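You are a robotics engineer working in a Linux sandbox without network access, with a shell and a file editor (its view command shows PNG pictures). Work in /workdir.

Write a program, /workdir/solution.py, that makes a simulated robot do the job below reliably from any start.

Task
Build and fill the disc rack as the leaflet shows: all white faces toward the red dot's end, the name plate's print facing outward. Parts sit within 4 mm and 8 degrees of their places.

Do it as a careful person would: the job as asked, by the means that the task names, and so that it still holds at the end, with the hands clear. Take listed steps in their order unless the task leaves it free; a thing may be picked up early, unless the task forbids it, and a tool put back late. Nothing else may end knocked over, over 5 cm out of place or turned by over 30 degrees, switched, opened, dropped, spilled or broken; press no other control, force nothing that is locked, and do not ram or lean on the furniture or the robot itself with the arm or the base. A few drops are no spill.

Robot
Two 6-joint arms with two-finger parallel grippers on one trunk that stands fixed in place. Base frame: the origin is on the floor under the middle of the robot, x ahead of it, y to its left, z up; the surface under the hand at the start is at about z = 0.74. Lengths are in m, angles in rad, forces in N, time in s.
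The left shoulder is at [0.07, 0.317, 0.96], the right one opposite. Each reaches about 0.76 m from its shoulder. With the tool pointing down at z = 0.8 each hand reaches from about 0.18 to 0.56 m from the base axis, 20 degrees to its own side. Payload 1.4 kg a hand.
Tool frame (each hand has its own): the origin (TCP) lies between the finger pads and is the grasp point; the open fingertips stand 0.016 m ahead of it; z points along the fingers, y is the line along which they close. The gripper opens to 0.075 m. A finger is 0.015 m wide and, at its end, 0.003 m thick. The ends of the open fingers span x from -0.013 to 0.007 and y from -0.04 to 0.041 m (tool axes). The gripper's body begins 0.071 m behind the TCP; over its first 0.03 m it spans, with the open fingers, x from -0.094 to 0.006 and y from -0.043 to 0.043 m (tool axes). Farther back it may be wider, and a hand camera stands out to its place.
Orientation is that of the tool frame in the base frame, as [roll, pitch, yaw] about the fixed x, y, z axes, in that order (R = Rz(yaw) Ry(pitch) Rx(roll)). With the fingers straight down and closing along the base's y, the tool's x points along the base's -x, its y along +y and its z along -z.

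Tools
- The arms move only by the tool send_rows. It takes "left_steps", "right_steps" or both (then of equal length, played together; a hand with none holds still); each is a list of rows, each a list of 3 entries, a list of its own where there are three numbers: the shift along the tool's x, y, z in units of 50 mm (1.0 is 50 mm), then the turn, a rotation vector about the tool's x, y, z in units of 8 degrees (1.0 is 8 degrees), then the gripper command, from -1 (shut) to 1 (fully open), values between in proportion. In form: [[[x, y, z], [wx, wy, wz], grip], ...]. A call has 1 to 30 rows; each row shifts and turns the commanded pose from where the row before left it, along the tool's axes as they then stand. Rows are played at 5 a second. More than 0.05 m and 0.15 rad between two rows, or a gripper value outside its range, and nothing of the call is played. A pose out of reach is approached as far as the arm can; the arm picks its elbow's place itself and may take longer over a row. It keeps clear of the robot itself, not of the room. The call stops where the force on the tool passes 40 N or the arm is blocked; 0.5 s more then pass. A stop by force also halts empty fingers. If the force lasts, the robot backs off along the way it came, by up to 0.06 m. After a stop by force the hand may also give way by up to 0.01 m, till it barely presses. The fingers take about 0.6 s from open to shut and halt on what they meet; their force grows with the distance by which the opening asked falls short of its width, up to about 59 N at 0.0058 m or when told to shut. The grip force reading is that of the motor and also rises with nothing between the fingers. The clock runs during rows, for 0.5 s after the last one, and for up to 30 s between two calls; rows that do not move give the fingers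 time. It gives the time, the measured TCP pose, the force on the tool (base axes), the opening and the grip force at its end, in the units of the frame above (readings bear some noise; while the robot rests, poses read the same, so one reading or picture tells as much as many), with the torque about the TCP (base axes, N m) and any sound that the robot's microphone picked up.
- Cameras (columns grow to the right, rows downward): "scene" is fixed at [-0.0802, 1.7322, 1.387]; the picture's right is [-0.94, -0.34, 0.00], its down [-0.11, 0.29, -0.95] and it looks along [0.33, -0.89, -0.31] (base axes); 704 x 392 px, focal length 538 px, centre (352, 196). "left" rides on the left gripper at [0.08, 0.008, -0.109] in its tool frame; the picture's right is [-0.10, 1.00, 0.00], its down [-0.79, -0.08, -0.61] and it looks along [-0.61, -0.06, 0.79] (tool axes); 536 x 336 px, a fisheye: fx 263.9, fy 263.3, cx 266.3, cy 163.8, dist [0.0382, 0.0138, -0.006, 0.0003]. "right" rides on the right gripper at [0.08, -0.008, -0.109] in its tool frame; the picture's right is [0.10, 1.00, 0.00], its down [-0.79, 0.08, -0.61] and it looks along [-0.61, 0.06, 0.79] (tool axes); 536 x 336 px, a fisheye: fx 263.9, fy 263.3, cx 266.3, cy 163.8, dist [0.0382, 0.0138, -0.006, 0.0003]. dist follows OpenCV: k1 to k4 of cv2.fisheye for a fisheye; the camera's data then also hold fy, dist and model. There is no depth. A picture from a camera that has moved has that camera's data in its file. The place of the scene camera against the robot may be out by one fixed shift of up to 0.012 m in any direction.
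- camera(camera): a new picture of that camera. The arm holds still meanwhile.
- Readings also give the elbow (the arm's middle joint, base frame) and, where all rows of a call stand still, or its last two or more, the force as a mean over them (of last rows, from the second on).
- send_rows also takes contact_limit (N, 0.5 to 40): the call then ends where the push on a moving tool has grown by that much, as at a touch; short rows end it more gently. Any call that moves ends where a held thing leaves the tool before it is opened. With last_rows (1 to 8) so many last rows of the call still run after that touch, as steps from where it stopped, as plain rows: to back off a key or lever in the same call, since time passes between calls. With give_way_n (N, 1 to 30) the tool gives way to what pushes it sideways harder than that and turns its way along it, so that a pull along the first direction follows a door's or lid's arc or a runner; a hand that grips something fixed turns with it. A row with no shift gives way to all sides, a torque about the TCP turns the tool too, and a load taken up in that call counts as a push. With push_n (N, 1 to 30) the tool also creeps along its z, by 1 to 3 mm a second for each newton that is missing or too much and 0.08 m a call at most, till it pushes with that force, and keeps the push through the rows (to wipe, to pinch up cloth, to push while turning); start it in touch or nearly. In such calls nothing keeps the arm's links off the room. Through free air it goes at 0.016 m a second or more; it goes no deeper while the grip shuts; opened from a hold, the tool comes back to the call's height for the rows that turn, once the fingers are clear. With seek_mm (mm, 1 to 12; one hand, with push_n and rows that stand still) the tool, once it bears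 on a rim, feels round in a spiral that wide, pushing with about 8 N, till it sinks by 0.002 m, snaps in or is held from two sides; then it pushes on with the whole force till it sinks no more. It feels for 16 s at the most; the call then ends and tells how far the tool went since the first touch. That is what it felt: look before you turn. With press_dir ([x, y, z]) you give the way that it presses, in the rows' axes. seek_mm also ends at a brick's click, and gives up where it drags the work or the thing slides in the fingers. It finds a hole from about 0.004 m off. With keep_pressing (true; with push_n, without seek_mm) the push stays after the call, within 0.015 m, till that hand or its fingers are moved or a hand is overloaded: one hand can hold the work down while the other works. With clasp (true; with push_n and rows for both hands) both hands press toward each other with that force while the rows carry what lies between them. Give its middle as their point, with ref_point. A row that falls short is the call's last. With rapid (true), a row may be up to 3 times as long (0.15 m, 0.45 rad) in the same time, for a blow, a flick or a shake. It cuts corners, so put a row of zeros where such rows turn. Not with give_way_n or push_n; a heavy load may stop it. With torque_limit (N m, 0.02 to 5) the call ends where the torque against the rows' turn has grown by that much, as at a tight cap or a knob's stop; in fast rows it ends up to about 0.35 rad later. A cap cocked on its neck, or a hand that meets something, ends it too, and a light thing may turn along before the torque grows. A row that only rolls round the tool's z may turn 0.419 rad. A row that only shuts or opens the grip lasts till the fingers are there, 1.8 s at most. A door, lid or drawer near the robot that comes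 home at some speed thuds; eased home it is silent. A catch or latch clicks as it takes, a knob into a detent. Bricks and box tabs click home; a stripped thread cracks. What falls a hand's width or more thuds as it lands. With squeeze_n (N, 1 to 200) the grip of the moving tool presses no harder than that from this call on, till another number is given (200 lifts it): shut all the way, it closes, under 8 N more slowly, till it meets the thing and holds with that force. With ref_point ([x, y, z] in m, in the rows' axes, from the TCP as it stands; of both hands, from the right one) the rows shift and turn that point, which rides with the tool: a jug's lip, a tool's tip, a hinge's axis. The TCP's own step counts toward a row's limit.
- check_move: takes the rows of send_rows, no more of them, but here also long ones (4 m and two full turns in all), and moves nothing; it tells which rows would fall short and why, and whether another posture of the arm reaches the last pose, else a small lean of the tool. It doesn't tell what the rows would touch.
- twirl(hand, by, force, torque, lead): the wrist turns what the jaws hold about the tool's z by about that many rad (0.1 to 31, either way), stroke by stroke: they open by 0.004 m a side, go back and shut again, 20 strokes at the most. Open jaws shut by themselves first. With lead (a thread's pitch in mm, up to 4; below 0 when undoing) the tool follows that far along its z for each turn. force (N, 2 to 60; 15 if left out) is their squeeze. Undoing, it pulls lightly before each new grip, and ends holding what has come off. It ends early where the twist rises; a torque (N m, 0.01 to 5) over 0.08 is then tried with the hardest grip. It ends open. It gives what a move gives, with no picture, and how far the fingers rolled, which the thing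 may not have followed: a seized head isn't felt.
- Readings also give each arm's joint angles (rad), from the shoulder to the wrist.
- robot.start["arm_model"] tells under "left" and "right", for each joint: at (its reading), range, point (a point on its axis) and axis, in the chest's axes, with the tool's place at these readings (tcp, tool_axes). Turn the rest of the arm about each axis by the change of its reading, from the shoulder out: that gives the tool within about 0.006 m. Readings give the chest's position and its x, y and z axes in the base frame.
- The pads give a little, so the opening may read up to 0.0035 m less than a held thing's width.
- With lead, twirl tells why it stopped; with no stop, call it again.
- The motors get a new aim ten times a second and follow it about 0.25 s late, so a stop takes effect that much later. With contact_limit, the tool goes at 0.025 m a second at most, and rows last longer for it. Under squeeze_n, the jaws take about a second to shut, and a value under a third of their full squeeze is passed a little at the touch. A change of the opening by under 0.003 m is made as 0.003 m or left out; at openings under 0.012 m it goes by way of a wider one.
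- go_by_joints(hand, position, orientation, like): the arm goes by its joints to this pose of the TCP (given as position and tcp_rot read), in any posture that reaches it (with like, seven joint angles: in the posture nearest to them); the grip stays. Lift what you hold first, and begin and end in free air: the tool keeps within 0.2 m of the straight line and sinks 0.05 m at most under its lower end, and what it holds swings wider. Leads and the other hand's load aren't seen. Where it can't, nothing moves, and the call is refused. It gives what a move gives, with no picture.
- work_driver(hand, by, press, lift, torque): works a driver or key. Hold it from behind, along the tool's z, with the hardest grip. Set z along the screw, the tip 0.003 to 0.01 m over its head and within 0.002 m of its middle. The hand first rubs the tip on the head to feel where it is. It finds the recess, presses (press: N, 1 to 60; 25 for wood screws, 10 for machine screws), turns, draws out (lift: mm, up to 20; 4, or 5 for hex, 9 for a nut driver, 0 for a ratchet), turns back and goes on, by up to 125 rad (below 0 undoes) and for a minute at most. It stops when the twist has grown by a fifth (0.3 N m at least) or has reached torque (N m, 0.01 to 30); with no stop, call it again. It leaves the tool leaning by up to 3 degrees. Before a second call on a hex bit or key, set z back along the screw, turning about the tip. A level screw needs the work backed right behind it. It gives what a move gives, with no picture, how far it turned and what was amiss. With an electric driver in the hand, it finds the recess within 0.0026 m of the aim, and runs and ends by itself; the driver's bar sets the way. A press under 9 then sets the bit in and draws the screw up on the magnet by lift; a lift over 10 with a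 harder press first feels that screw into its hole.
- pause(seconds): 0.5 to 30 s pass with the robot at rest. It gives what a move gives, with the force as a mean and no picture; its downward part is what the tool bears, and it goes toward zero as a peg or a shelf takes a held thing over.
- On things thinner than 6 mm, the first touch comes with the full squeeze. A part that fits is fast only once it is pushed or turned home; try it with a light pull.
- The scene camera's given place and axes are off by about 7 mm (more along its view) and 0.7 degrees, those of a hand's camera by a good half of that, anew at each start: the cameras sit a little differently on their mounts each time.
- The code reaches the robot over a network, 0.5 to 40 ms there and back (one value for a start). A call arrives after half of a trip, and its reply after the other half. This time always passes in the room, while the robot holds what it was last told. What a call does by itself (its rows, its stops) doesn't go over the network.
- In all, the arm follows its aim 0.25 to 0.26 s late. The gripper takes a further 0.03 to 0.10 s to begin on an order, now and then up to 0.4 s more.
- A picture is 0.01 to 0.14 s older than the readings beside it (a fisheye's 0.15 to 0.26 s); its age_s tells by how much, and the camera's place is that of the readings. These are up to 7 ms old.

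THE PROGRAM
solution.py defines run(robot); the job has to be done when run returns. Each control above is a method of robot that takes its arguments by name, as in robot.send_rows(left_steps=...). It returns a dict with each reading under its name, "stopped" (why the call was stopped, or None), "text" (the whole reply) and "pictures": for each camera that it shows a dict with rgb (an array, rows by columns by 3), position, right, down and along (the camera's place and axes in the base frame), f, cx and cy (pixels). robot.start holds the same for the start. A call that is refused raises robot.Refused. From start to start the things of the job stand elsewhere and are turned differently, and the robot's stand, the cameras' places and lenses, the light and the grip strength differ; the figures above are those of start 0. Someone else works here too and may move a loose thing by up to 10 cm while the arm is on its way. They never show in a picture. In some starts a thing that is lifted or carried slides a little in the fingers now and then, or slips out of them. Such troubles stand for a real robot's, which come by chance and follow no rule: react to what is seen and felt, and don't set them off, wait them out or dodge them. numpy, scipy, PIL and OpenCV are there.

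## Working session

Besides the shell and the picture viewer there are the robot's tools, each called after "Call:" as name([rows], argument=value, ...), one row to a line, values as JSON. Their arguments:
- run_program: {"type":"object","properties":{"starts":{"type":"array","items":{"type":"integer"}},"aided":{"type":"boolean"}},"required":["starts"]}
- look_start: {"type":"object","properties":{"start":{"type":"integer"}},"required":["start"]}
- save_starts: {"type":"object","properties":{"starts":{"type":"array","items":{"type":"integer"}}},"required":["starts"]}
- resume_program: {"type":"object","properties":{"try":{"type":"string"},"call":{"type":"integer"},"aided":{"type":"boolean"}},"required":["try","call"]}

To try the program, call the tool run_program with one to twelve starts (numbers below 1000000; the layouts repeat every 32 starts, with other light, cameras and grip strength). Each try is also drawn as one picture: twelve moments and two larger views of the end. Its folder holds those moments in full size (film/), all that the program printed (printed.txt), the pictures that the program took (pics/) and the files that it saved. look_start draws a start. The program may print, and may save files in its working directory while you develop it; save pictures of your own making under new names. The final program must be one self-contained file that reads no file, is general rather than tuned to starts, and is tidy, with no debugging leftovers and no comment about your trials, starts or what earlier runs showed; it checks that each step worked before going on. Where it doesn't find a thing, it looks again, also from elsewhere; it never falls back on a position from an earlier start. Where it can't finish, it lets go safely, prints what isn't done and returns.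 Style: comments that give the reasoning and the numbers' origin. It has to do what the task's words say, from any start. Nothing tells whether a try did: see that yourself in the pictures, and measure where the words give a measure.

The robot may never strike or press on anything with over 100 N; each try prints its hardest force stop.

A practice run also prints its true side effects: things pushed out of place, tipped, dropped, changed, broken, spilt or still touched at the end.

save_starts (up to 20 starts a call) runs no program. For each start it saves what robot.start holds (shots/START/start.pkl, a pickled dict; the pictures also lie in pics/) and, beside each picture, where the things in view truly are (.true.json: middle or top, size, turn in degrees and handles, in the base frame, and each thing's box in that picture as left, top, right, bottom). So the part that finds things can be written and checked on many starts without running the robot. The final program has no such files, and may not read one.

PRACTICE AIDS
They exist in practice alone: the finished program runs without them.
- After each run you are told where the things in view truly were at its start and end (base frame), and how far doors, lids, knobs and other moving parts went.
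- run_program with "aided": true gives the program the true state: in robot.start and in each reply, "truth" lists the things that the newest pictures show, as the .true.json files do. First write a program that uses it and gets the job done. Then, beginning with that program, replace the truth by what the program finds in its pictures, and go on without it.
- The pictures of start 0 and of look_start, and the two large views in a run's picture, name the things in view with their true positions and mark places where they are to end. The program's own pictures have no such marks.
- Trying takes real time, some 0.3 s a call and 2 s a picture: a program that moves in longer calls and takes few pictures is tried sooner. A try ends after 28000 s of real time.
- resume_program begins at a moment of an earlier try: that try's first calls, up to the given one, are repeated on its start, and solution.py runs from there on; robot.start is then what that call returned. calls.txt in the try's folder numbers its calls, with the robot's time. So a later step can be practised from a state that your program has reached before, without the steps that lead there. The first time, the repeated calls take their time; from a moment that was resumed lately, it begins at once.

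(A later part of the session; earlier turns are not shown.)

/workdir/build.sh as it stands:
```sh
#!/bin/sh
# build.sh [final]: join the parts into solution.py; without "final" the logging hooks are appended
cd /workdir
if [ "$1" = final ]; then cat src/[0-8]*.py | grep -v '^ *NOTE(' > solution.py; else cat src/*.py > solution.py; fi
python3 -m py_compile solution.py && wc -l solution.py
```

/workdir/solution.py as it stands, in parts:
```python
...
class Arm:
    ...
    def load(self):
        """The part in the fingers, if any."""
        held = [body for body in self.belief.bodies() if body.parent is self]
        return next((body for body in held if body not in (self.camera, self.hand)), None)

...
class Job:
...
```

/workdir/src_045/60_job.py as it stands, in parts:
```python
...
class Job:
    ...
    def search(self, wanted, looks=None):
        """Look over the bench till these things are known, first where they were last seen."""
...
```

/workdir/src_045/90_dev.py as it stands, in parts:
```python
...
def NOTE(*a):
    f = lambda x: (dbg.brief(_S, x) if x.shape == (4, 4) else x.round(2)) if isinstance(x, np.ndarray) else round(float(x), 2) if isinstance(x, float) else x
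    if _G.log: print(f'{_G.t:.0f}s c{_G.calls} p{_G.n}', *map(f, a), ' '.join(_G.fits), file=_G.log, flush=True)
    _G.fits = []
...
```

View /workdir/v/m2.png

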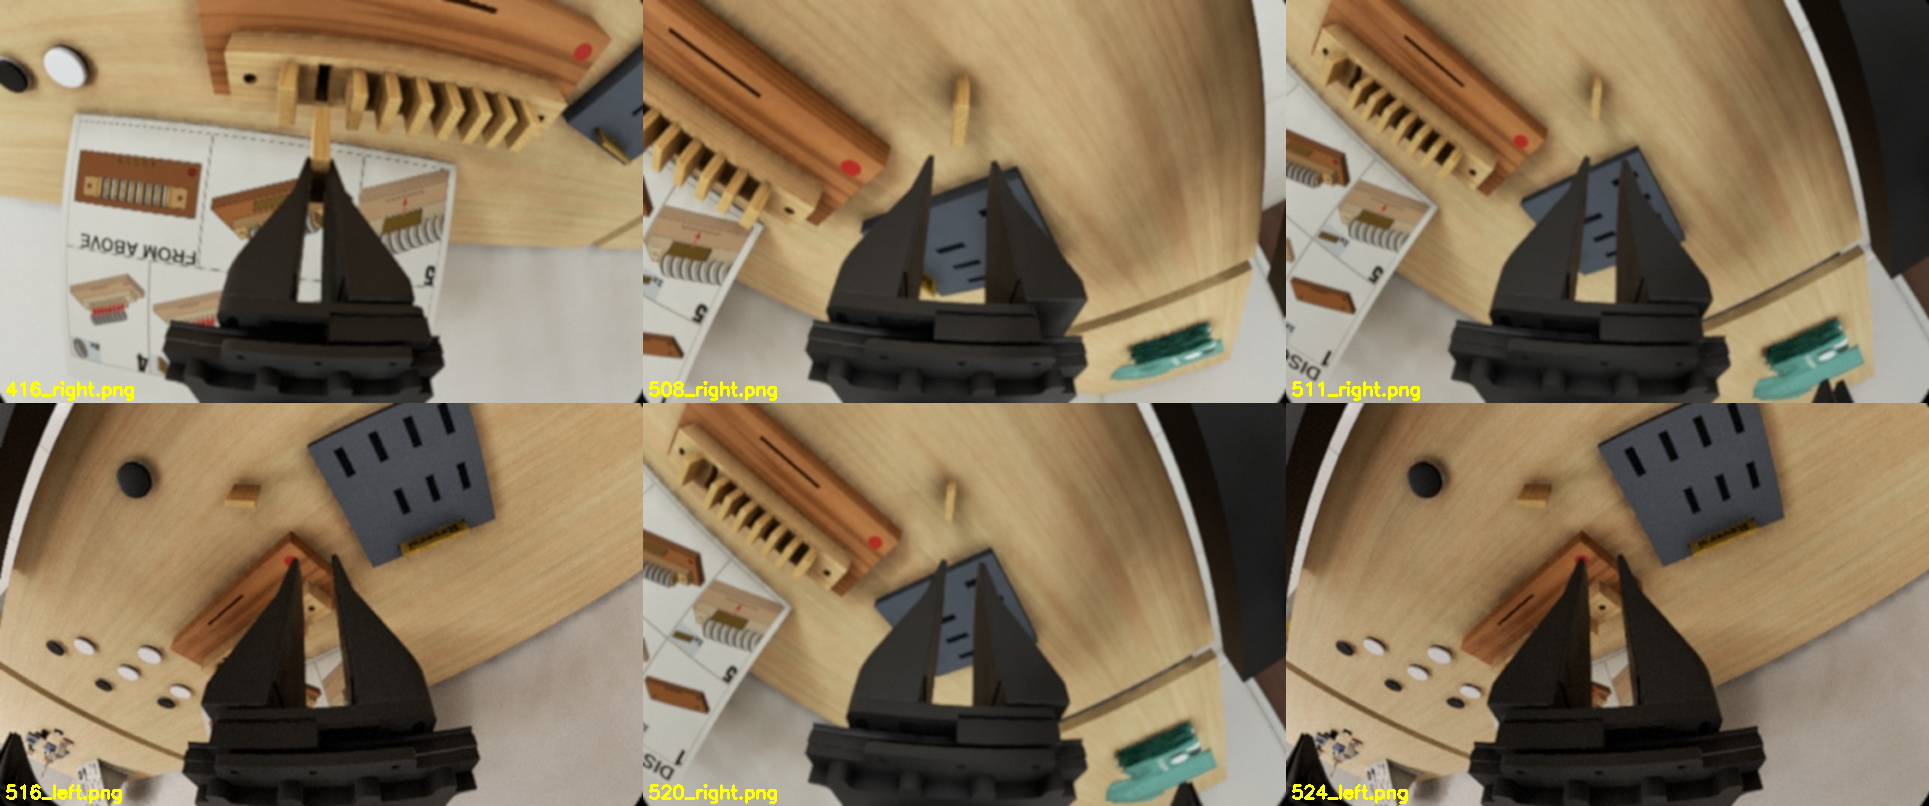

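View /workdir/v/m.png

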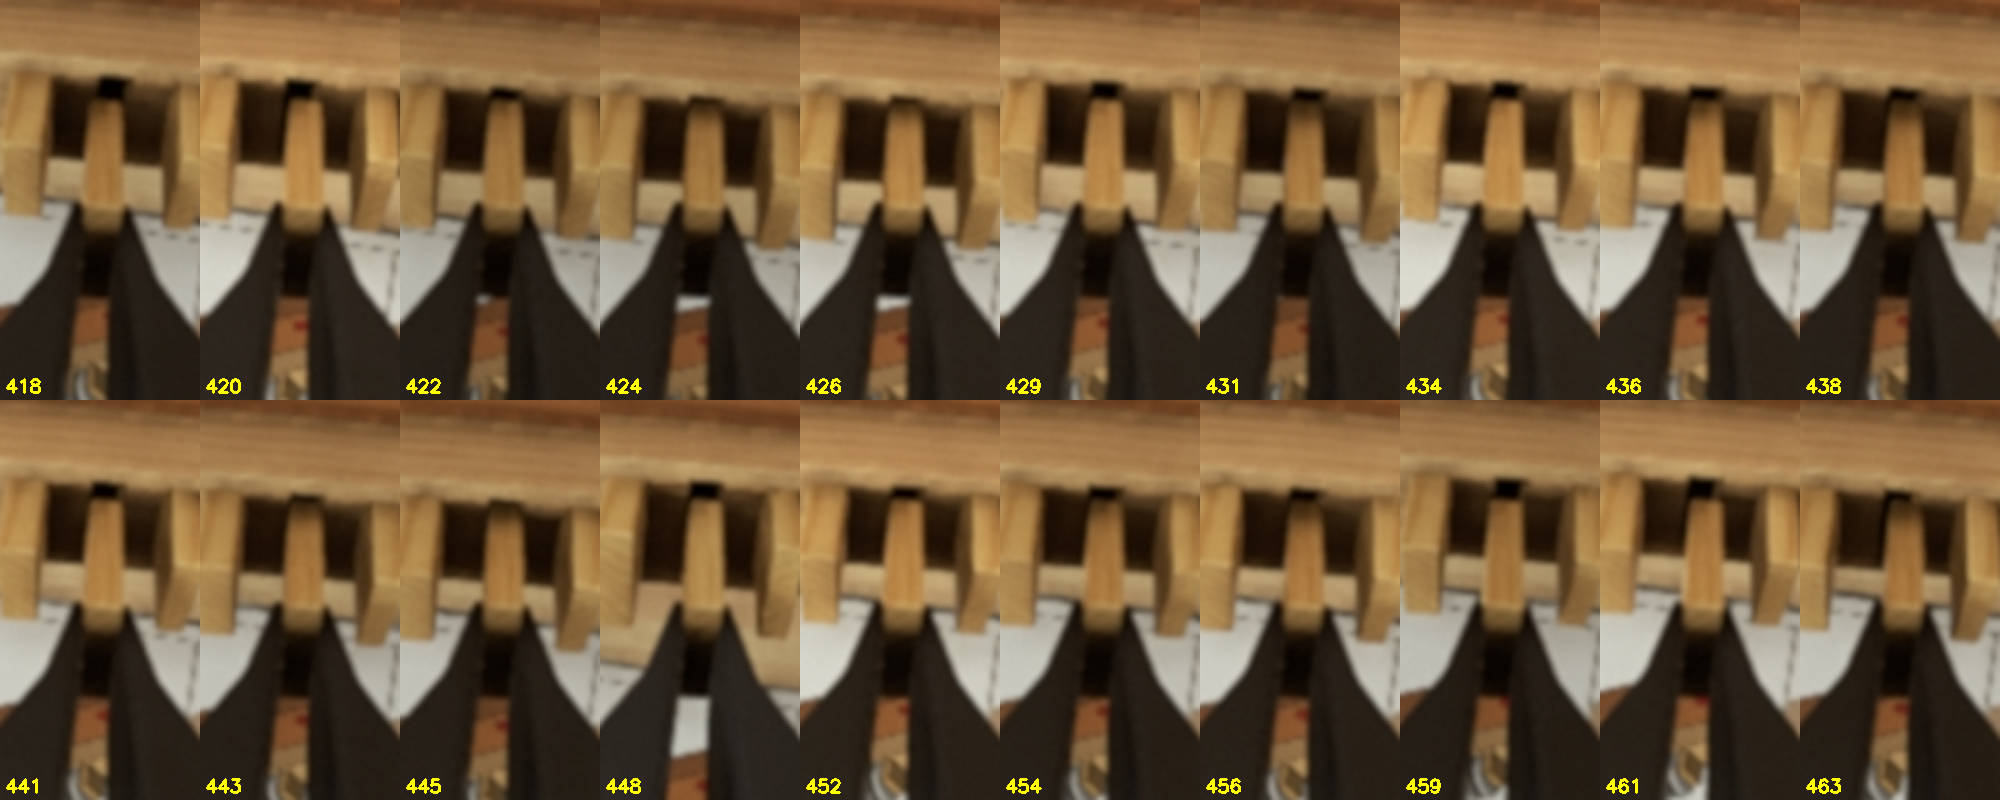

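```bash
cd /workdir && cat src/90_dev.py; grep -n "NOTE(" src/[0-8]*.py; cat dev/st.py; ls dev exp; head -c 700 shots/0/pics/000_left.true.json
```

```text
# ---- development hooks
import sys, os, time, pickle, traceback
sys.path.insert(0, '/workdir/dev')
import dbg
_S = SimpleNamespace(turn_of=turn_of, DEG=DEG)
_G = SimpleNamespace(n=0, view=None, t=0.0, calls=0, log=None, fits=[])
def NOTE(*a):
    f = lambda x: (dbg.brief(_S, x) if x.shape == (4, 4) else x.round(2)) if isinstance(x, np.ndarray) else round(float(x), 2) if isinstance(x, float) else x
    if _G.log: print(f'{_G.t:.0f}s c{_G.calls} p{_G.n}', *map(f, a), ' '.join(_G.fits), file=_G.log, flush=True)
    _G.fits = []
def _flush():
    if _G.view is not None:
        cv2.imwrite(f'ov/{_G.n:03d}.jpg', dbg.overlay(_G.view, text=f'{_G.n} {_G.t:.0f}s'), [1, 85]); _G.view = None
_init = Job.__init__
def _i(self, robot):
    _G.job = self; _init(self, robot); self.belief.job = self
Job.__init__ = _i
_read = Arm.read
def _r(self, reply):
    _read(self, reply); self.force = np.array(reply[self.name + "_force"])
Arm.read = _r
_view, _send, _fit, _run = Arm.view, Arm.send, View.fit, run
def _v(self, picture=None, **k):
    _flush(); _G.calls += picture is None
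    if picture is None:
        r = self.robot.camera(camera=self.name); picture = r['pictures'][self.name]; picture['truth'] = r.get('truth')
    v = _view(self, picture, **k); _G.n += 1; _G.view = v
    pickle.dump((self, v.picture), open(f'ov/{_G.n:03d}.pkl', 'wb')); return v
def _s(self, rows, **k):
    _flush(); r = _send(self, rows, **k); _G.t = r['time_s']; _G.calls += (len(rows) + 29) // 30
    print(f'{_G.t:.1f} c{_G.calls}', self.name, len(rows), k, dbg.brief(_S, self.reading)[:3], (self.joints / DEG).round(1), self.force, round(self.opening * 1e3, 1), file=_G.moves, flush=True)
    if r['stopped']: NOTE('STOPPED', r['stopped'])
    return r
def _f(self, bodies, *a, **k):
    r = _fit(self, bodies, *a, **k); _G.fits.append(f'{bodies[0].name[:3]}:{r:.2f}'); return r
Arm.__getstate__ = lambda s: {k: v for k, v in s.__dict__.items() if k != 'robot'}
def run(robot):
    import types
    m = types.ModuleType('sol'); m.__dict__.update(globals()); sys.modules['sol'] = m
    for c in list(globals().values()):
        if isinstance(c, type) and c.__module__ == Setback.__module__ and c is not Setback: c.__module__ = 'sol'
    Arm.view, Arm.send, View.fit = _v, _s, _f
    os.makedirs('ov', exist_ok=True); _G.log = open('log.txt', 'w'); _G.moves = open('moves.txt', 'w'); t = time.time()
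    try: _run(robot)
    except Exception: NOTE(traceback.format_exc()); print(traceback.format_exc().splitlines()[-1])
    _flush(); print(f'robot {_G.t:.0f}s, real {time.time() - t:.0f}s, cpu {time.process_time():.0f}s, {_G.n} pictures')
src/60_job.py:69:        NOTE({4: "A", 8: "A", 9: "B", 1: "C" if stride < .01 else "R"}[len(places)], part.name, np.array([self.got @ self.across, -self.got @ self.along, self.got[2]]) / MM, turn_of(inverse(self.seat) @ inverse(parent.world()) @ part.world()) / DEG, arm.force)
src/60_job.py:164:                    NOTE("GONE", thing.name)
src/60_job.py:175:        NOTE("stock", len(lost), "discs lost")
src/60_job.py:219:                    NOTE("SHIFTED", root.name)
src/60_job.py:236:            NOTE("SLID", part.name, inverse(part.gripped) @ part.state)
src/60_job.py:255:            NOTE("aim", body.name, inverse(arm.world()) @ goal())
src/60_job.py:315:        NOTE("given", part.state @ pick.grip.tool)
src/60_job.py:399:        NOTE("dragged", picks[0].frame[:3, 2], tool[:3, 2], arm.joints / DEG, picks[0].grip.cost, arm.force)
src/60_job.py:408:            NOTE("PULL", (inverse(self.plinth.world()) @ way[-1])[:2, 3])
src/60_job.py:416:            NOTE("TOWED", inverse(self.plinth.world() @ tool) @ arm.world(), arm.force)
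src/60_job.py:445:            NOTE("RELAY", part.name, picks[0].arm.name, picks[0].cost)
src/60_job.py:449:            NOTE("DRAG", part.name, part.world()[:2, 3])
src/60_job.py:477:        NOTE("INK", *(view.ink(self.plate) if self.plate.known() else ()))
src/60_job.py:511:        NOTE("PLAN", part.name, pick.arm.name, pick.cost, put.arm.name, put.cost, part.grips.index(pick.grip), part.grips.index(put.grip))
src/60_job.py:522:        NOTE("SEATED", part.name, view.support([part]), view.confirms(part))
src/60_job.py:544:                NOTE("SETBACK", str(new))
import glob,re,collections,numpy as np,sys
rows=[]
for d in sorted(glob.glob('/workdir/runs/0*/log.txt')):
    if not int(sys.argv[1])<=int(d[14:17])<=int(sys.argv[2]) or '036_start348' in d: continue
    att=None; n=0
    for l in open(d):
        m=re.search(r' ([ARBC]) divider no. \d \[([^\]]*)\] \[([^\]]*)\] \[([^\]]*)\]',l)
        if 'SEATED' in l: n=0
        if not m: continue
        g=np.array(m[2].split(),float)
        if m[1]=='A': n+=1; att=dict(a=g,n=n,b=None,c=None,run=d[14:28]); rows.append(att)
        if m[1]=='R' or m[1]=='C' and att['b'] is None: att['a']=g; continue
        if m[1]=='B': att['b']=g
        if m[1]=='C': att['c']=g
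for name,sel in (('first',lambda r:r['n']==1),('2-4',lambda r:1<r['n']<5),('5+',lambda r:r['n']>=5)):
    R=[r for r in rows if sel(r)]
    c=collections.Counter('ok' if r['c'] is not None else 'Bfail' if r['b'] is not None else 'A centred' if abs(r['a'][0])<.45 else 'A off' for r in R)
    print(name,len(R),dict(c))
A=np.array([r['a'] for r in rows if r['b'] is None and abs(r['a'][0])>1]); print('on rib: along, depth',A[:,1:].mean(0),A[:,1:].std(0),len(A))
A=np.array([r['a'] for r in rows if r['c'] is not None]); print('ok',A.mean(0),A.std(0),len(A))
A=np.array([r['a'] for r in rows if r['c'] is None and r['b'] is not None]); print('Bfail',A.mean(0),A.std(0),len(A))
for lo,hi in((0,.25),(.25,.5),(.5,.75),(.75,1),(1,1.5),(1.5,9)):
    R=[r for r in rows if lo<=abs(r['a'][0])<hi and r['n']<4]; print(lo,hi,len(R),'ok %.2f Bfail %.2f'%(np.mean([r['c'] is not None for r in R]),np.mean([r['c'] is None and r['b'] is not None for r in R])))
print(np.sort([abs(r['a'][0]) for r in rows if r['b'] is None])[:30])
B=np.array([np.r_[r['a'],r['b']] for r in rows if r['c'] is None and r['b'] is not None and r['n']<3]); print(B.round(1)[:40])
dev:
__pycache__
armst.py
at.py
base.py
bel.py
cams.py
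cov.py
d1.py
dbg.py
discs.pkl
dry.py
dry2.sh
dv.sh
e1.py
e2.py
e3.py
em.py
em2.py
f.sh
f1.py
f2.pkl
f2.py
fin.py
g1.pkl
g1.py
g2.py
g3.py
g3_16.pkl
g3_17.pkl
g3_2.pkl
g3_21.pkl
g4.py
g4_16.pkl
g4_17.pkl
g4_2.pkl
g4_21.pkl
g5.py
g6.py
g7.py
g8.py
h1.py
h2.py
h3.py
held.py
hg.py
hp.py
kd.py
l1.py
lay.py
lay2.py
leaf.pkl
lf.pkl
lf1.py
lf2.py
lg.sh
lw.py
mont.py
ov.py
pc.py
pg.py
pg2.py
pm.py
r1.py
raw.py
reach.py
rp.py
rp2.py
rs.py
rt.py
same.py
seq.py
sh.py
st.py
stat.py
sub.py
t1.py
t10.py
t11.py
t12.py
t13.py
t14.py
t2.py
t3.py
t4.py
t5.py
t6.py
t7.py
t8.py
t9.py
tr.py
tr2.py
vis0.py

exp:
drag.py
drag2.py
drop.py
f2.py
f3.py
fplot.py
fric.py
r18.py
resume.py
sing.py
stall.py
t.py
{"time_s": 0.0, "things": [{"name": "rack plinth", "centre": [0.496, 0.232, 0.761], "size": [0.28, 0.11, 0.042], "yaw": -103.0, "tilt": 0, "foot_top_z": [0.74, 0.782], "box": [93, 172, 214, 236]}, {"name": "rack rail", "centre": [0.295, 0.183, 0.764], "size": [0.236, 0.04, 0.048], "yaw": 71.0, "tilt": 0, "foot_top_z": [0.74, 0.788], "box": [51, 97, 160, 157]}, {"name": "divider", "centre": [0.393, 0.561, 0.767], "size": [0.008, 0.03, 0.042], "yaw": -52.0, "tilt": 0, "foot_top_z": [0.746, 0.788], "box": [292, 164, 306, 187]}, {"name": "divider", "centre": [0.415, 0.532, 0.767], "size": [0.008, 0.03, 0.042], "yaw": -52.0, "tilt": 0, "foot_top_z": [0.746, 0.788], "box": [276, 174, 290, 197]}, {
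```

```bash
cd /workdir && python3 dev/st.py 30 42 | head -16; cat > exp/only_dividers.py <<'E'
_install = Job.install
def _inst(self, parts, *a, **k):
    if parts is self.discs: raise KeyError("stop after dividers")
    _install(self, parts, *a, **k)
Job.install = _inst
_sd = Job.set_down
def _setd(self, arm, *a):
    if not a and arm.load() in self.dividers: NOTE("TENMISS"); return
    _sd(self, arm, *a)
Job.set_down = _setd
E
./build.sh && cat exp/only_dividers.py >> solution.py
```

```text
first 211 {'ok': 132, 'A off': 42, 'Bfail': 37}
2-4 147 {'Bfail': 34, 'ok': 64, 'A off': 48, 'A centred': 1}
5+ 45 {'A off': 17, 'Bfail': 12, 'ok': 16}
on rib: along, depth [ 3.44028571 -1.37714286] [0.89591927 1.01175822] 35
ok [-0.12688679  3.31584906 -3.72768868] [0.49408361 1.2339795  0.80316757] 212
Bfail [ 0.46927711  4.45855422 -3.16759036] [1.11729426 0.87714506 0.39093829] 83
0 0.25 86 ok 0.85 Bfail 0.15
0.25 0.5 68 ok 0.87 Bfail 0.10
0.5 0.75 75 ok 0.37 Bfail 0.19
0.75 1 37 ok 0.27 Bfail 0.24
1 1.5 40 ok 0.33 Bfail 0.23
1.5 9 25 ok 0.04 Bfail 0.56
[0.28 0.49 0.5  0.5  0.52 0.52 0.53 0.54 0.55 0.56 0.56 0.56 0.56 0.57
 0.57 0.57 0.57 0.58 0.58 0.58 0.59 0.59 0.6  0.6  0.61 0.62 0.63 0.63
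 0.64 0.65]
[[ 0.2  5.6 -2.6 -0.2  4.9 -1.1]
2074 solution.py
```

Call:
run_program(starts=[540,538,526,513,523], aided=true)

```text
start 540: the program ran to its end; ended at 561 s after 400 calls; force stops 0; side effects: none; picture: runs/046_start540/film.png
truly, at the start (base frame, m): rack plinth middle [0.494, -0.138, 0.761], turned -87.0 degrees; rack rail middle [0.288, -0.332, 0.764], turned 146.0 degrees; divider middle [0.427, 0.203, 0.767], turned -102.0 degrees; divider middle [0.419, 0.168, 0.767], turned -102.0 degrees; divider middle [0.412, 0.133, 0.767], turned -102.0 degrees; divider middle [0.404, 0.098, 0.767], turned -102.0 degrees; divider middle [0.491, 0.19, 0.767], turned -102.0 degrees; divider middle [0.484, 0.154, 0.767], turned -102.0 degrees; divider middle [0.476, 0.119, 0.767], turned -102.0 degrees; name plate middle [0.533, 0.126, 0.761], turned -102.0 degrees; show disc middle [0.263, -0.082, 0.745], turned 85.0 degrees; show disc middle [0.336, -0.457, 0.745], turned -80.0 degrees; show disc middle [0.287, -0.536, 0.745], turned 11.0 degrees; show disc middle [0.44, -0.358, 0.745], turned -94.0 degrees; show disc middle [0.438, -0.459, 0.745], turned -95.0 degrees; show disc middle [0.553, -0.504, 0.745], turned -3.0 degrees
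truly, at the end (base frame, m): rack plinth middle [0.494, -0.138, 0.761], turned -87.0 degrees; rack rail middle [0.512, -0.137, 0.792], turned 93.0 degrees; divider middle [0.509, -0.078, 0.795], turned -88.0 degrees; divider middle [0.51, -0.098, 0.795], turned -87.0 degrees; divider middle [0.511, -0.117, 0.795], turned -87.0 degrees; divider middle [0.511, -0.137, 0.795], turned -87.0 degrees; divider middle [0.513, -0.156, 0.795], turned -87.0 degrees; divider middle [0.513, -0.176, 0.795], turned -87.0 degrees; divider middle [0.514, -0.195, 0.795], turned -87.0 degrees; name plate middle [0.533, 0.125, 0.761], turned -102.0 degrees; show disc middle [0.263, -0.082, 0.745], turned 85.0 degrees; show disc middle [0.336, -0.457, 0.745], turned -80.0 degrees; show disc middle [0.287, -0.536, 0.745], turned 11.0 degrees; show disc middle [0.44, -0.358, 0.745], turned -94.0 degrees; show disc middle [0.438, -0.459, 0.745], turned -95.0 degrees; show disc middle [0.553, -0.504, 0.745], turned -3.0 degrees
KeyError: 'stop after dividers'
robot 561s, real 601s, cpu 123s, 131 pictures

start 538: the program ran to its end; ended at 3318 s after 1915 calls; force stops 0; side effects: none; picture: runs/046_start538/film.png
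truly, at the start (base frame, m): rack plinth middle [0.451, 0.318, 0.761], turned -99.0 degrees; rack rail middle [0.268, 0.249, 0.764], turned -80.0 degrees; divider middle [0.426, 0.686, 0.767], turned -125.0 degrees; divider middle [0.406, 0.657, 0.767], turned -125.0 degrees; divider middle [0.385, 0.627, 0.767], turned -125.0 degrees; divider middle [0.365, 0.597, 0.767], turned -125.0 degrees; divider middle [0.48, 0.648, 0.767], turned -125.0 degrees; divider middle [0.46, 0.619, 0.767], turned -125.0 degrees; divider middle [0.439, 0.589, 0.767], turned -125.0 degrees; name plate middle [0.494, 0.573, 0.761], turned -125.0 degrees; show disc middle [0.338, -0.055, 0.745], turned 174.0 degrees; show disc middle [0.254, 0.057, 0.745], turned -92.0 degrees; show disc middle [0.534, -0.002, 0.745], turned -12.0 degrees; show disc middle [0.407, 0.126, 0.745], turned -82.0 degrees; show disc middle [0.423, 0.038, 0.745], turned -103.0 degrees; show disc middle [0.424, -0.061, 0.745], turned -151.0 degrees
truly, at the end (base frame, m): rack plinth middle [0.451, 0.318, 0.761], turned -99.0 degrees; rack rail middle [0.327, 0.138, 0.76], turned -84.0 degrees; divider middle [0.426, 0.686, 0.767], turned -125.0 degrees; divider middle [0.406, 0.657, 0.767], turned -125.0 degrees; divider middle [0.385, 0.627, 0.767], turned -125.0 degrees; divider middle [0.365, 0.597, 0.767], turned -125.0 degrees; divider middle [0.48, 0.648, 0.767], turned -125.0 degrees; divider middle [0.46, 0.619, 0.767], turned -125.0 degrees; divider middle [0.439, 0.589, 0.767], turned -125.0 degrees; name plate middle [0.494, 0.573, 0.761], turned -125.0 degrees; show disc middle [0.338, -0.055, 0.745], turned 174.0 degrees; show disc middle [0.254, 0.057, 0.745], turned -92.0 degrees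; show disc middle [0.534, -0.002, 0.745], turned -12.0 degrees; show disc middle [0.407, 0.126, 0.745], turned -82.0 degrees; show disc middle [0.423, 0.038, 0.745], turned -103.0 degrees; show disc middle [0.424, -0.061, 0.745], turned -151.0 degrees
Trying again, as no free place is known for the rail.
Trying again, as the rail has slipped out of the fingers.
Trying again, as no picture shows the rail.
Trying again, as no picture shows the rail.
Trying again, as no picture shows the rail.
Trying again, as no picture shows the rail.
Trying again, as no picture shows the rail.
Trying again, as no picture shows the rail.
Trying again, as no picture shows the rail.
Trying again, as no picture shows the rail.
Trying again, as no picture shows the rail.
Trying again, as no picture shows the rail.
Trying again, as no picture shows the rail.
Trying again, as no picture shows the rail.
Trying again, as no picture shows the rail.
Trying again, as no picture shows the rail.
Trying again, as no picture shows the rail.
Trying again, as no picture shows the rail.
Giving up, as no picture shows the rail.
Not put in: rail, divider no. 1, divider no. 2, divider no. 3, divider no. 4, divider no. 5, divider no. 6, divider no. 7, disc no. 1, disc no. 2, disc no. 3, disc no. 4, disc no. 5, disc no. 6, disc no. 7, disc no. 8, name plate.
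robot 3318s, real 3222s, cpu 1183s, 588 pictures

start 526: the program ran to its end; ended at 332 s after 273 calls; force stops 0; side effects: none; picture: runs/046_start526/film.png
truly, at the start (base frame, m): rack plinth middle [0.508, 0.211, 0.761], turned -107.0 degrees; rack rail middle [0.298, 0.272, 0.764], turned -107.0 degrees; divider middle [0.357, 0.576, 0.767], turned -72.0 degrees; divider middle [0.368, 0.542, 0.767], turned -72.0 degrees; divider middle [0.379, 0.507, 0.767], turned -72.0 degrees; divider middle [0.39, 0.473, 0.767], turned -72.0 degrees; divider middle [0.42, 0.596, 0.767], turned -72.0 degrees; divider middle [0.431, 0.562, 0.767], turned -72.0 degrees; divider middle [0.442, 0.528, 0.767], turned -72.0 degrees; name plate middle [0.488, 0.562, 0.761], turned -72.0 degrees; show disc middle [0.542, -0.117, 0.745], turned 65.0 degrees; show disc middle [0.34, 0.011, 0.745], turned -73.0 degrees; show disc middle [0.354, -0.209, 0.745], turned -52.0 degrees; show disc middle [0.421, 0.017, 0.745], turned -91.0 degrees; show disc middle [0.36, -0.088, 0.745], turned -63.0 degrees; show disc middle [0.313, 0.085, 0.745], turned -137.0 degrees
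truly, at the end (base frame, m): rack plinth middle [0.508, 0.211, 0.761], turned -107.0 degrees; rack rail middle [0.525, 0.205, 0.792], turned -107.0 degrees; divider middle [0.542, 0.261, 0.795], turned -107.0 degrees; divider middle [0.537, 0.242, 0.795], turned -106.0 degrees; divider middle [0.531, 0.224, 0.795], turned -107.0 degrees; divider middle [0.525, 0.205, 0.795], turned -106.0 degrees; divider middle [0.519, 0.187, 0.795], turned -107.0 degrees; divider middle [0.514, 0.168, 0.795], turned -107.0 degrees; divider middle [0.508, 0.149, 0.795], turned -107.0 degrees; show disc middle [0.542, -0.117, 0.745], turned 65.0 degrees; show disc middle [0.34, 0.011, 0.745], turned -73.0 degrees; show disc middle [0.354, -0.209, 0.745], turned -52.0 degrees; show disc middle [0.421, 0.017, 0.745], turned -91.0 degrees; show disc middle [0.36, -0.088, 0.745], turned -63.0 degrees; show disc middle [0.313, 0.085, 0.745], turned -137.0 degrees; show disc middle [0.602, 0.006, 0.745], turned -115.0 degrees
KeyError: 'stop after dividers'
robot 332s, real 395s, cpu 77s, 96 pictures

start 513: the program ran to its end; ended at 367 s after 313 calls; force stops 0; side effects: none; picture: runs/046_start513/film.png
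truly, at the start (base frame, m): rack plinth middle [0.491, 0.236, 0.761], turned -102.0 degrees; rack rail middle [0.28, 0.29, 0.764], turned -37.0 degrees; divider middle [0.4, 0.546, 0.767], turned -79.0 degrees; divider middle [0.407, 0.51, 0.767], turned -79.0 degrees; divider middle [0.414, 0.475, 0.767], turned -79.0 degrees; divider middle [0.421, 0.44, 0.767], turned -79.0 degrees; divider middle [0.465, 0.559, 0.767], turned -79.0 degrees; divider middle [0.472, 0.523, 0.767], turned -79.0 degrees; divider middle [0.479, 0.488, 0.767], turned -79.0 degrees; name plate middle [0.529, 0.516, 0.761], turned -79.0 degrees; show disc middle [0.257, -0.067, 0.745], turned -118.0 degrees; show disc middle [0.245, 0.012, 0.745], turned -105.0 degrees; show disc middle [0.597, -0.099, 0.745], turned 31.0 degrees; show disc middle [0.398, 0.021, 0.745], turned -97.0 degrees; show disc middle [0.498, -0.046, 0.745], turned -79.0 degrees; show disc middle [0.49, -0.188, 0.745], turned -24.0 degrees
truly, at the end (base frame, m): rack plinth middle [0.491, 0.236, 0.761], turned -102.0 degrees; rack rail middle [0.508, 0.232, 0.792], turned -102.0 degrees; divider middle [0.52, 0.289, 0.795], turned -102.0 degrees; divider middle [0.516, 0.27, 0.795], turned -102.0 degrees; divider middle [0.511, 0.251, 0.795], turned -101.0 degrees; divider middle [0.507, 0.232, 0.795], turned -102.0 degrees; divider middle [0.503, 0.213, 0.795], turned -102.0 degrees; divider middle [0.499, 0.194, 0.795], turned -102.0 degrees; divider middle [0.495, 0.175, 0.795], turned -102.0 degrees; name plate middle [0.529, 0.516, 0.761], turned -79.0 degrees; show disc middle [0.257, -0.067, 0.745], turned -118.0 degrees; show disc middle [0.245, 0.012, 0.745], turned -105.0 degrees; show disc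 middle [0.597, -0.099, 0.745], turned 31.0 degrees; show disc middle [0.398, 0.021, 0.745], turned -97.0 degrees; show disc middle [0.498, -0.046, 0.745], turned -79.0 degrees; show disc middle [0.49, -0.188, 0.745], turned -24.0 degrees
KeyError: 'stop after dividers'
robot 367s, real 440s, cpu 89s, 111 pictures

start 523: the program ran to its end; ended at 361 s after 294 calls; force stops 0; side effects: none; picture: runs/046_start523/film.png
truly, at the start (base frame, m): rack plinth middle [0.575, 0.28, 0.761], turned -90.0 degrees; rack rail middle [0.409, 0.293, 0.764], turned 66.0 degrees; divider middle [0.414, 0.612, 0.767], turned -102.0 degrees; divider middle [0.406, 0.577, 0.767], turned -102.0 degrees; divider middle [0.399, 0.542, 0.767], turned -102.0 degrees; divider middle [0.392, 0.507, 0.767], turned -102.0 degrees; divider middle [0.478, 0.599, 0.767], turned -102.0 degrees; divider middle [0.471, 0.564, 0.767], turned -102.0 degrees; divider middle [0.464, 0.529, 0.767], turned -102.0 degrees; name plate middle [0.52, 0.535, 0.761], turned -102.0 degrees; show disc middle [0.53, -0.122, 0.745], turned 171.0 degrees; show disc middle [0.394, -0.012, 0.745], turned -119.0 degrees; show disc middle [0.349, 0.125, 0.745], turned 92.0 degrees; show disc middle [0.439, 0.121, 0.745], turned -98.0 degrees; show disc middle [0.49, 0.019, 0.745], turned -103.0 degrees; show disc middle [0.414, -0.088, 0.745], turned 95.0 degrees
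truly, at the end (base frame, m): rack plinth middle [0.545, 0.28, 0.761], turned -90.0 degrees; rack rail middle [0.562, 0.28, 0.792], turned 90.0 degrees; divider middle [0.562, 0.338, 0.795], turned -89.0 degrees; divider middle [0.562, 0.319, 0.795], turned -89.0 degrees; divider middle [0.563, 0.299, 0.795], turned -90.0 degrees; divider middle [0.562, 0.28, 0.795], turned -90.0 degrees; divider middle [0.562, 0.26, 0.795], turned -89.0 degrees; divider middle [0.563, 0.241, 0.795], turned -90.0 degrees; divider middle [0.562, 0.221, 0.795], turned -90.0 degrees; name plate middle [0.52, 0.535, 0.761], turned -102.0 degrees; show disc middle [0.53, -0.122, 0.745], turned 171.0 degrees; show disc middle [0.394, -0.012, 0.745], turned -119.0 degrees; show disc middle [0.349, 0.125, 0.745], turned 92.0 degrees; show disc middle [0.439, 0.121, 0.745], turned -98.0 degrees; show disc middle [0.49, 0.019, 0.745], turned -103.0 degrees; show disc middle [0.414, -0.088, 0.745], turned 95.0 degrees
KeyError: 'stop after dividers'
robot 361s, real 410s, cpu 78s, 102 pictures
```

```bash
cd /workdir/dev && head -32 ../runs/046_start538/log.txt | cut -c1-170; cat > tr3.py <<'E'
import sys,glob,re,pickle,numpy as np,dbg
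S=dbg.load()
for d in sorted(glob.glob(f'/workdir/runs/{sys.argv[1]}*')):
    print(d)
    for l in open(d+'/log.txt'):
        m=re.search(r' p(\d+) ([ARB]) divider no. (\d) \[([^\]]*)\] \[([^\]]*)\] \[([^\]]*)\]',l)
        if not m: continue
        arm,pic=pickle.load(open(f'{d}/ov/{int(m[1]):03d}.pkl','rb'))
        T=pic['truth']; T=T['things'] if isinstance(T,dict) else T
        dv=[t for t in T if t['name']=='divider' and t['centre'][2]>0.798]
        g=np.array(m[4].split(),float); r=np.array(m[5].split(),float)
        if dv: t=dv[0]; print(m[1],m[2],m[3],'got',g.round(1),'rot',r.round(0),'| true z %.0f tilt %s'%(t['foot_top_z'][0]*1e3-792,t['tilt']),'fz',m[6].split()[2])
E
python3 tr3.py 046_start540; python3 tr3.py 046_start513
```

```text
9s c4 p3 stock 1 discs lost lef:0.93 rig:0.95 lef:0.97 pli:0.73 pli:0.96 pli:0.65 pli:0.69 hol:0.00 hol:0.00 hol:0.80 hol:0.00 hol:0.00 hol:0.00 hol:0.00 hol:0.00 rai:0.0
23s c8 p4 stock 0 discs lost rig:0.94 pli:0.90 pli:0.97 hol:0.84 rai:0.89 rai:0.89 rai:0.89 rai:0.89 dis:0.85 dis:0.78 dis:0.96 dis:0.86 dis:0.00 dis:1.00 dis:0.97 dis:0.
23s c8 p4 RELAY rail left 2.31 
52s c12 p5 aim rail [-0.4 -3.  -1.4  0.3  0.4  0.2] rai:0.86
54s c14 p6 aim rail [ 0.4 -0.2  1.   0.1  0.2  0.2] rai:0.84
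56s c17 p7 aim rail [-1.1 -0.1 -1.9  0.2 -0.2 -0.1] rai:0.84
64s c23 p8 stock 0 discs lost pli:0.83 pli:0.95 hol:0.71 dis:0.67 dis:0.64 dis:0.69 dis:0.86 dis:0.90 dis:0.92 dis:0.84 dis:0.00
72s c27 p9 stock 0 discs lost rig:0.94 pli:0.88 pli:0.96 hol:0.81 dis:0.79 dis:0.87 dis:0.91 dis:0.00 dis:0.00 dis:1.00 dis:1.00 dis:0.69
76s c30 p10 stock 0 discs lost rig:0.96 pli:0.94 pli:0.00 hol:0.00 dis:1.00 dis:0.00 dis:0.00 dis:0.91 dis:0.00 dis:1.00 dis:0.94 dis:0.90
83s c34 p11 stock 0 discs lost pli:0.82 pli:0.92 hol:0.84 dis:0.66 dis:0.00 dis:0.00 dis:0.00 dis:0.00 dis:0.82 dis:0.00 dis:0.71
83s c34 p11 SETBACK no free place is known for the rail 
83s c34 p11 RELAY rail left 0 
92s c39 p11 PLAN rail left 0.3 left 0.25 3 3 
95s c42 p12 aim rail [-4.8  1.  -1.8  0.6  0.6 -0.5] rai:0.91
98s c45 p13 aim rail [ 0.7  0.1  0.2  0.1  0.  -0. ] rai:0.92
99s c47 p14 aim rail [-0.6 -0.6  0.9  0.2 -0.   0. ] rai:0.93
106s c51 p14 STOPPED stopped in row 5 (left hand): the held thing left the tool; the commanded pose is now the measured one 
106s c51 p14 SETBACK the rail has slipped out of the fingers 
109s c54 p15 stock 0 discs lost lef:0.92 pli:0.87 pli:0.93 hol:0.89 rai:0.00 rai:0.00 rai:0.00 dis:0.84 dis:0.74 dis:0.69 dis:0.86 dis:0.85 dis:0.94 dis:0.96 dis:0.70
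114s c57 p16 stock 0 discs lost lef:0.91 pli:0.87 pli:0.89 hol:1.00 rai:0.00 rai:0.00 rai:0.00 rai:0.00 dis:0.97 dis:0.64 dis:0.70 dis:0.88 dis:0.96 dis:0.93 dis:0.88 dis
119s c60 p17 stock 0 discs lost lef:0.92 pli:0.86 pli:0.92 hol:0.86 rai:0.00 rai:0.00 rai:0.00 dis:0.79 dis:0.70 dis:0.71 dis:0.82 dis:0.78 dis:0.90 dis:0.86 dis:0.63
124s c63 p18 stock 0 discs lost lef:0.92 pli:0.84 pli:0.86 hol:1.00 rai:0.00 rai:0.00 dis:0.84 dis:0.64 dis:0.70 dis:0.85 dis:0.75 dis:0.89 dis:0.86 dis:1.00
130s c66 p19 stock 0 discs lost lef:0.98 pli:0.84 pli:0.94 hol:0.77 rai:0.00 rai:0.00 rai:0.00 rai:0.00 rai:0.00 dis:0.67 dis:0.67 dis:0.66 dis:0.94 dis:0.92 dis:0.94 dis
136s c69 p20 stock 0 discs lost lef:0.91 pli:0.84 pli:0.90 hol:0.00 rai:0.00 rai:0.00 dis:0.84 dis:0.69 dis:0.81 dis:0.90 dis:0.94 dis:0.91 dis:0.89 dis:0.00
141s c72 p21 stock 0 discs lost lef:0.94 pli:0.86 pli:0.99 hol:0.69 rai:0.00 rai:0.00 rai:0.00 dis:0.78 dis:0.00 dis:0.00 dis:0.00 dis:0.00 dis:0.78 dis:0.00 dis:0.71
146s c75 p22 stock 0 discs lost lef:0.91 pli:0.87 pli:0.94 hol:0.00 rai:0.00 rai:0.00 rai:0.00 rai:0.00 rai:0.00 dis:0.67 dis:0.72 dis:0.72 dis:0.86 dis:0.96 dis:0.83 dis
153s c78 p23 stock 0 discs lost lef:0.94 pli:0.89 pli:0.00 hol:0.00 rai:0.00 dis:0.00 dis:0.76 dis:0.00 dis:0.90 dis:0.89 dis:0.00 dis:0.97 dis:0.00
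157s c81 p24 stock 0 discs lost lef:0.98 pli:0.95 pli:0.00 hol:0.00 rai:0.00 dis:0.00 dis:1.00 dis:0.00 dis:0.85 dis:0.98 dis:0.00 dis:1.00 dis:0.00
162s c84 p25 GONE disc no. 1 lef:0.97 pli:0.80 pli:0.94 hol:0.76 rai:0.00 dis:0.00
162s c84 p25 stock 1 discs lost dis:0.61 dis:0.00 dis:0.84 dis:0.90 dis:0.00 dis:0.00 dis:0.00 dis:0.00 dis:0.00 dis:0.00 dis:0.00 dis:0.00 dis:0.00 dis:0.00 dis:0.00 dis
168s c87 p26 stock 0 discs lost lef:0.98 pli:0.84 pli:0.90 hol:0.85 rai:0.00 rai:0.00 rai:0.00 rai:0.00 rai:0.00 dis:0.71 dis:0.63 dis:0.92 dis:0.96 dis:0.89 dis:0.79 dis
177s c91 p27 stock 0 discs lost rig:0.88 pli:0.87 pli:0.94 hol:0.84 rai:0.00 rai:0.00 rai:0.00 rai:0.00 rai:0.00 dis:0.79 dis:0.93 dis:0.91 dis:0.91 dis:0.00 dis:1.00 dis
/workdir/runs/046_start540
31 A 1 got [ 0.3  3.  -2.8] rot [-12.   0.   0.] | true z -3 tilt 166 fz 1.8
32 B 1 got [-0.2  0.1 -7.8] rot [ 0.  0. -1.] | true z -8 tilt 179 fz 0.7
44 A 2 got [ 0.1  2.7 -2.2] rot [-12.   0.  -0.] | true z -3 tilt 166 fz 2.4
45 R 2 got [ 0.1  2.2 -6.1] rot [-12.   0.  -0.] | true z -7 tilt 166 fz 1.2
46 B 2 got [-0.2  0.  -7.7] rot [ 0. -0. -0.] | true z -8 tilt 178 fz 0.5
55 A 3 got [-2.2  2.  -1.7] rot [-13.  -0.   0.] | true z -2 tilt 13 fz 3.2
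57 A 3 got [-1.2  4.2 -2.5] rot [-13.   0.   0.] | true z -2 tilt 14 fz 2.
59 A 3 got [-1.1  4.6 -2.9] rot [-15.   0.   0.] | true z -3 tilt 15 fz 2.7
60 B 3 got [ 1.1  5.6 -3.1] rot [-2.  0. -0.] | true z -1 tilt 2 fz 10.
62 A 3 got [-0.7  3.  -1.2] rot [-15.   0.  -0.] | true z -1 tilt 15 fz 2.5
64 A 3 got [-2.1  4.5 -2.8] rot [-16.  -0.   0.] | true z -3 tilt 17 fz 2.9
65 B 3 got [-0.4  0.4 -6. ] rot [-1.  0. -0.] | true z -6 tilt 1 fz 0.9
73 A 4 got [ 0.1  5.1 -1.8] rot [-13.  -0.   0.] | true z -2 tilt 13 fz 2.3
74 R 4 got [ 0.1  5.2 -4.3] rot [-13.   0.   0.] | true z -4 tilt 13 fz 1.4
75 B 4 got [-0.3 -0.  -7.3] rot [-0.  0. -0.] | true z -8 tilt 1 fz 0.
90 A 5 got [-0.9  3.7 -2.9] rot [-12.  -0.  -0.] | true z -3 tilt 166 fz 1.2
91 B 5 got [-0.3  2.8 -2. ] rot [-1.  0.  0.] | true z -2 tilt 177 fz 8.3
96 A 5 got [-0.   1.4 -3.6] rot [-12.  -0.  -0.] | true z -3 tilt 165 fz 1.6
97 B 5 got [ 0.   0.8 -8.1] rot [-0.  0. -0.] | true z -8 tilt 178 fz -0.3
110 A 6 got [-0.7  1.5 -1.6] rot [-12.  -0.   0.] | true z -2 tilt 168 fz 2.2
113 A 6 got [ 0.2  3.7 -3.6] rot [-14.  -0.  -0.] | true z -4 tilt 167 fz 2.
114 B 6 got [-0.1 -0.7 -9.1] rot [-0.  1. -0.] | true z -10 tilt 179 fz -0.1
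127 A 7 got [ 0.2  3.4 -1.4] rot [-13.  -0.   0.] | true z -1 tilt 168 fz 1.8
128 R 7 got [ 0.1  3.9 -3.1] rot [-13.  -0.   0.] | true z -3 tilt 167 fz 2.3
129 B 7 got [  0.1   0.5 -10.3] rot [-0.  1. -0.] | true z -10 tilt 179 fz 0.8
/workdir/runs/046_start513
26 A 1 got [ 0.3  3.3 -2.8] rot [-13.   1.  -0.] | true z -2 tilt 12 fz 2.5
27 B 1 got [ 0.1  3.6 -0.4] rot [-1.  0. -0.] | true z 0 tilt 0 fz 11.6
30 A 1 got [-0.7  4.9  0.4] rot [-14.  -0.  -0.] | true z 0 tilt 13 fz 1.4
32 A 1 got [ 0.1  6.  -4. ] rot [-15.   0.   0.] | true z -4 tilt 14 fz 1.5
33 B 1 got [-0.2 -0.  -8. ] rot [-0.  1. -0.] | true z -8 tilt 1 fz 0.2
41 A 2 got [-0.   5.2 -3.8] rot [-13.   0.  -0.] | true z -3 tilt 12 fz 3.2
42 B 2 got [-0.4  0.4 -9.8] rot [-1.  0.  0.] | true z -9 tilt 0 fz -0.3
50 A 3 got [ 0.4  5.2 -3.6] rot [-13.  -0.   0.] | true z -4 tilt 13 fz 2.1
51 B 3 got [-0.   5.8 -1. ] rot [-2.  1.  0.] | true z -1 tilt 1 fz 13.4
54 A 3 got [-0.2  3.9 -1.2] rot [-13.   0.  -0.] | true z -1 tilt 13 fz 2.2
55 R 3 got [-0.2  4.5 -3.3] rot [-14.   0.  -0.] | true z -5 tilt 13 fz -0.6
56 B 3 got [-0.3  0.2 -9.6] rot [-0.  0.  0.] | true z -10 tilt 0 fz 0.5
65 A 4 got [ 0.3  1.9 -3.4] rot [-12.   0.  -0.] | true z -3 tilt 12 fz 1.4
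66 B 4 got [-0.   0.5 -8.1] rot [-0. -0. -0.] | true z -9 tilt 0 fz 0.9
74 A 5 got [ 0.2  3.6 -3.1] rot [-13.   0.   0.] | true z -3 tilt 12 fz 2.3
75 B 5 got [-0.1  4.  -1.1] rot [-1.  0.  0.] | true z 0 tilt 1 fz 10.8
77 A 5 got [-0.2  3.7 -0.9] rot [-13.  -0.  -0.] | true z 0 tilt 13 fz 1.6
78 R 5 got [-0.2  4.3 -3.2] rot [-14.   0.  -0.] | true z -3 tilt 13 fz 2.3
79 B 5 got [ -0.5   0.4 -10.4] rot [-0.  0. -0.] | true z -10 tilt 1 fz 0.5
88 A 6 got [-0.5  2.1 -2.3] rot [-12.  -0.   0.] | true z -2 tilt 12 fz 1.7
91 A 6 got [ 0.4  3.6 -0.5] rot [-14.  -0.  -0.] | true z 0 tilt 13 fz 1.8
92 R 6 got [ 0.4  3.4 -4.1] rot [-14.  -0.  -0.] | true z -4 tilt 13 fz 2.2
93 B 6 got [ 0.5  0.1 -9.1] rot [ 0. -0. -0.] | true z -9 tilt 1 fz 0.5
102 A 7 got [-1.5  3.1 -2.4] rot [-13.  -0.   0.] | true z -2 tilt 12 fz 2.8
105 A 7 got [ 0.9  2.6 -0.2] rot [-14.   0.  -0.] | true z 0 tilt 13 fz 1.6
108 A 7 got [ 0.5  2.2 -2.8] rot [-14.   0.  -0.] | true z -3 tilt 13 fz 1.5
109 B 7 got [ 0.2  0.5 -9.5] rot [-0. -0. -0.] | true z -10 tilt 1 fz 0.9
```

```bash
cd /workdir/dev && python3 ov.py 046_start538 0.8 2 14 15 16 19; sed -n 1,150p ../src/20_shapes.py | sed -n '60,150p'; sed -n 330,345p ../src/40_vision.py; cat ../exp/resume.py; cat ../exp/drop.py
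```

```text
def box_edges(xs, ys, zs):
    return np.vstack([rectangle(xs, ys, z) for z in zs]
                     + [line((x, y, zs[0]), (x, y, zs[1])) for x, y in product(xs, ys)])


def spokes(count):
    angles = np.linspace(0, 2 * np.pi, count + 1)
    return np.c_[np.cos(angles), np.sin(angles), 0 * angles]


def circle(centre, radius, dark=0, count=16):
    outward = spokes(count)
    return curve(centre + radius * outward, dark * (outward[1:] + outward[:-1]) / 2)


def silhouette(rim, facing, eye):
    """Of a rim that is dark inside, the part that stands against the background; facing is 1 for
    a top rim and -1 for a bottom one. Where two faces of one dull colour meet, nothing shows."""
    toward = eye - rim[:, :3]
    return rim[((toward * rim[:, 6:]).sum(1) > 0) != (toward[:, 2] * facing > 0)]


def patch(xs, ys):
    """Points that fill a rectangle, for the plan views by which lost things are found."""
    return np.array(list(product(*(np.arange(low, high + 0.1, 2) for low, high in (xs, ys)))))


def surround(half_x, half_y):
    points = patch(span(0, 2 * half_x + 32), span(0, 2 * half_y + 32))
    return points[(abs(points) > [half_x + 4, half_y + 4]).any(1)]


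class Shape:
    """solids and outline describe a thing; the rest tells how to find it. Seen from above at the
    given height, it shows its tint at the points inside and not at those outside. Of the places
    with this likeness, so many rivals are kept, at this spacing. yaws are the turns worth trying,
    and stances the poses that look alike from above."""
    solids = []
    likeness, rivals, spacing = 0.4, 2, 40
    proof = 0.6  # the share of its edges that must show; at a wrong place up to half of them do
    sight = 1000  # from how far away it can be told from other things
    deck = 0  # the height of a flat top on which a dropped part can come to lie
    grown = -0.2  # solids are taken a hair smaller when hiding, or they'd hide their own edges

    def edges(self, eye):
        return self.outline

    @cached_property
    def points(self):
        """Points all over the thing, about 2 cm apart, which stand for it when room is sought."""
        points = np.vstack([solid.filling() for solid in self.solids])
        return points[np.unique((points / (2.5 * MM)).round(), axis=0, return_index=True)[1]]

    def gaps(self, points):
        """How far the points are from the thing, up to 4 cm; below 0 inside it."""
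        gaps = np.full(points.shape[:-1], 0.04)
        for solid in self.solids:
            low, high = solid.corners.min(0) - 0.04, solid.corners.max(0) + 0.04
            near = ((low < points) & (points < high)).all(-1)
            gaps[near] = np.minimum(gaps[near], solid.heights(points[near]).max(1))
        return gaps


PEGS = np.array([(-104, 18, 28), (104, 18, 28)])
RED_DOT = (-123, -36, 28)


class Plinth(Shape):
    """The red dot is at -x, the slot for the name plate at -y, which is outward."""
    solids = [box(span(0, 279.2), span(0, 109.2), (0, 27.4))] + [
        box(span(x, 6), span(y, 6), (27, 42)) for x, y, _ in PEGS]
    outline = np.vstack([box_edges(span(0, 279.2), span(0, 109.2), (0.4, 27.4)),
                         rectangle(span(0, 82), span(-42, 5), 28, dark=1),
                         circle(RED_DOT, 8.2)])
    tint, height, yaws = "red", 22, range(0, 180, 6)
    inside, outside = patch(span(0, 272), span(0, 104)), surround(140, 55)
    stances = [shift(), turn(Z * np.pi)]
    deck = 28

    def edges(self, eye):
        """From low in front, the corners alone can't tell a turn from a shift. The flanks of the
        pegs can, so they count twice."""
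        feet = [peg + radius * unit(np.cross(Z, eye / MM - peg))
                for peg in PEGS for radius in (-4, 4)]
        return np.vstack([self.outline] + [line(foot, foot + 14 * Z) for foot in feet] * 2)


PITCH = 19.5  # of the rail's pockets, and so of the gaps between the dividers
POCKETS = PITCH * np.arange(-3, 4)
    slopes = np.dstack(np.gradient(logs @ CONTRASTS, axis=(0, 1)))
    grey = np.maximum(ramp(logs[..., 2] - logs[..., 0], 0.12, 0.32), ramp(-bright, 1.1, 1.5))
    return {"red": ramp(logs[..., 0] - logs[..., 1], 0.1, 0.25),
            "grey": grey,
            "slate": grey * ramp(-bright, 0.1, 0.4),
            "shade": ramp(cv2.blur(bright, (9, 9)) - bright, -0.4, 0.4),
            "edge": ramp(length(slopes), FAINT, CLEAR)}



def _resume(robot, run, n):
    arm, pic = pickle.load(open(f'/workdir/runs/{run}/ov/{n:03d}.pkl', 'rb'))
    job = arm.belief.job; _G.job = job
    for a in job.arms:
        a.robot = robot
    return job, arm, View(arm.camera, pic)

_travel = Arm.travel
def _t(self, goal, opening=None):
    part = self.load()
    if not hasattr(_G, 'rng'):
        _G.rng = np.random.default_rng(int(abs(self.robot.start['left_position'][0]) * 1e4))
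        _G.drops = DROPS(_G.rng)
    if part and part.name in _G.drops:
        _G.drops.remove(part.name)
        way = self.route(goal); share = _G.rng.uniform(0.05, 1)
        self.move(*way[:1 + int(share * len(way))], stride=0.045)
        NOTE('DROP', part.name, share, part.world())
        print('dropped', part.name, 'at', part.world()[:3, 3].round(2))
        self.asked_opening = self.opening + 0.01; self.send([shift()] * 2)
        self.move(opening=0, rest=3)
    _travel(self, goal, opening)
Arm.travel = _t
```

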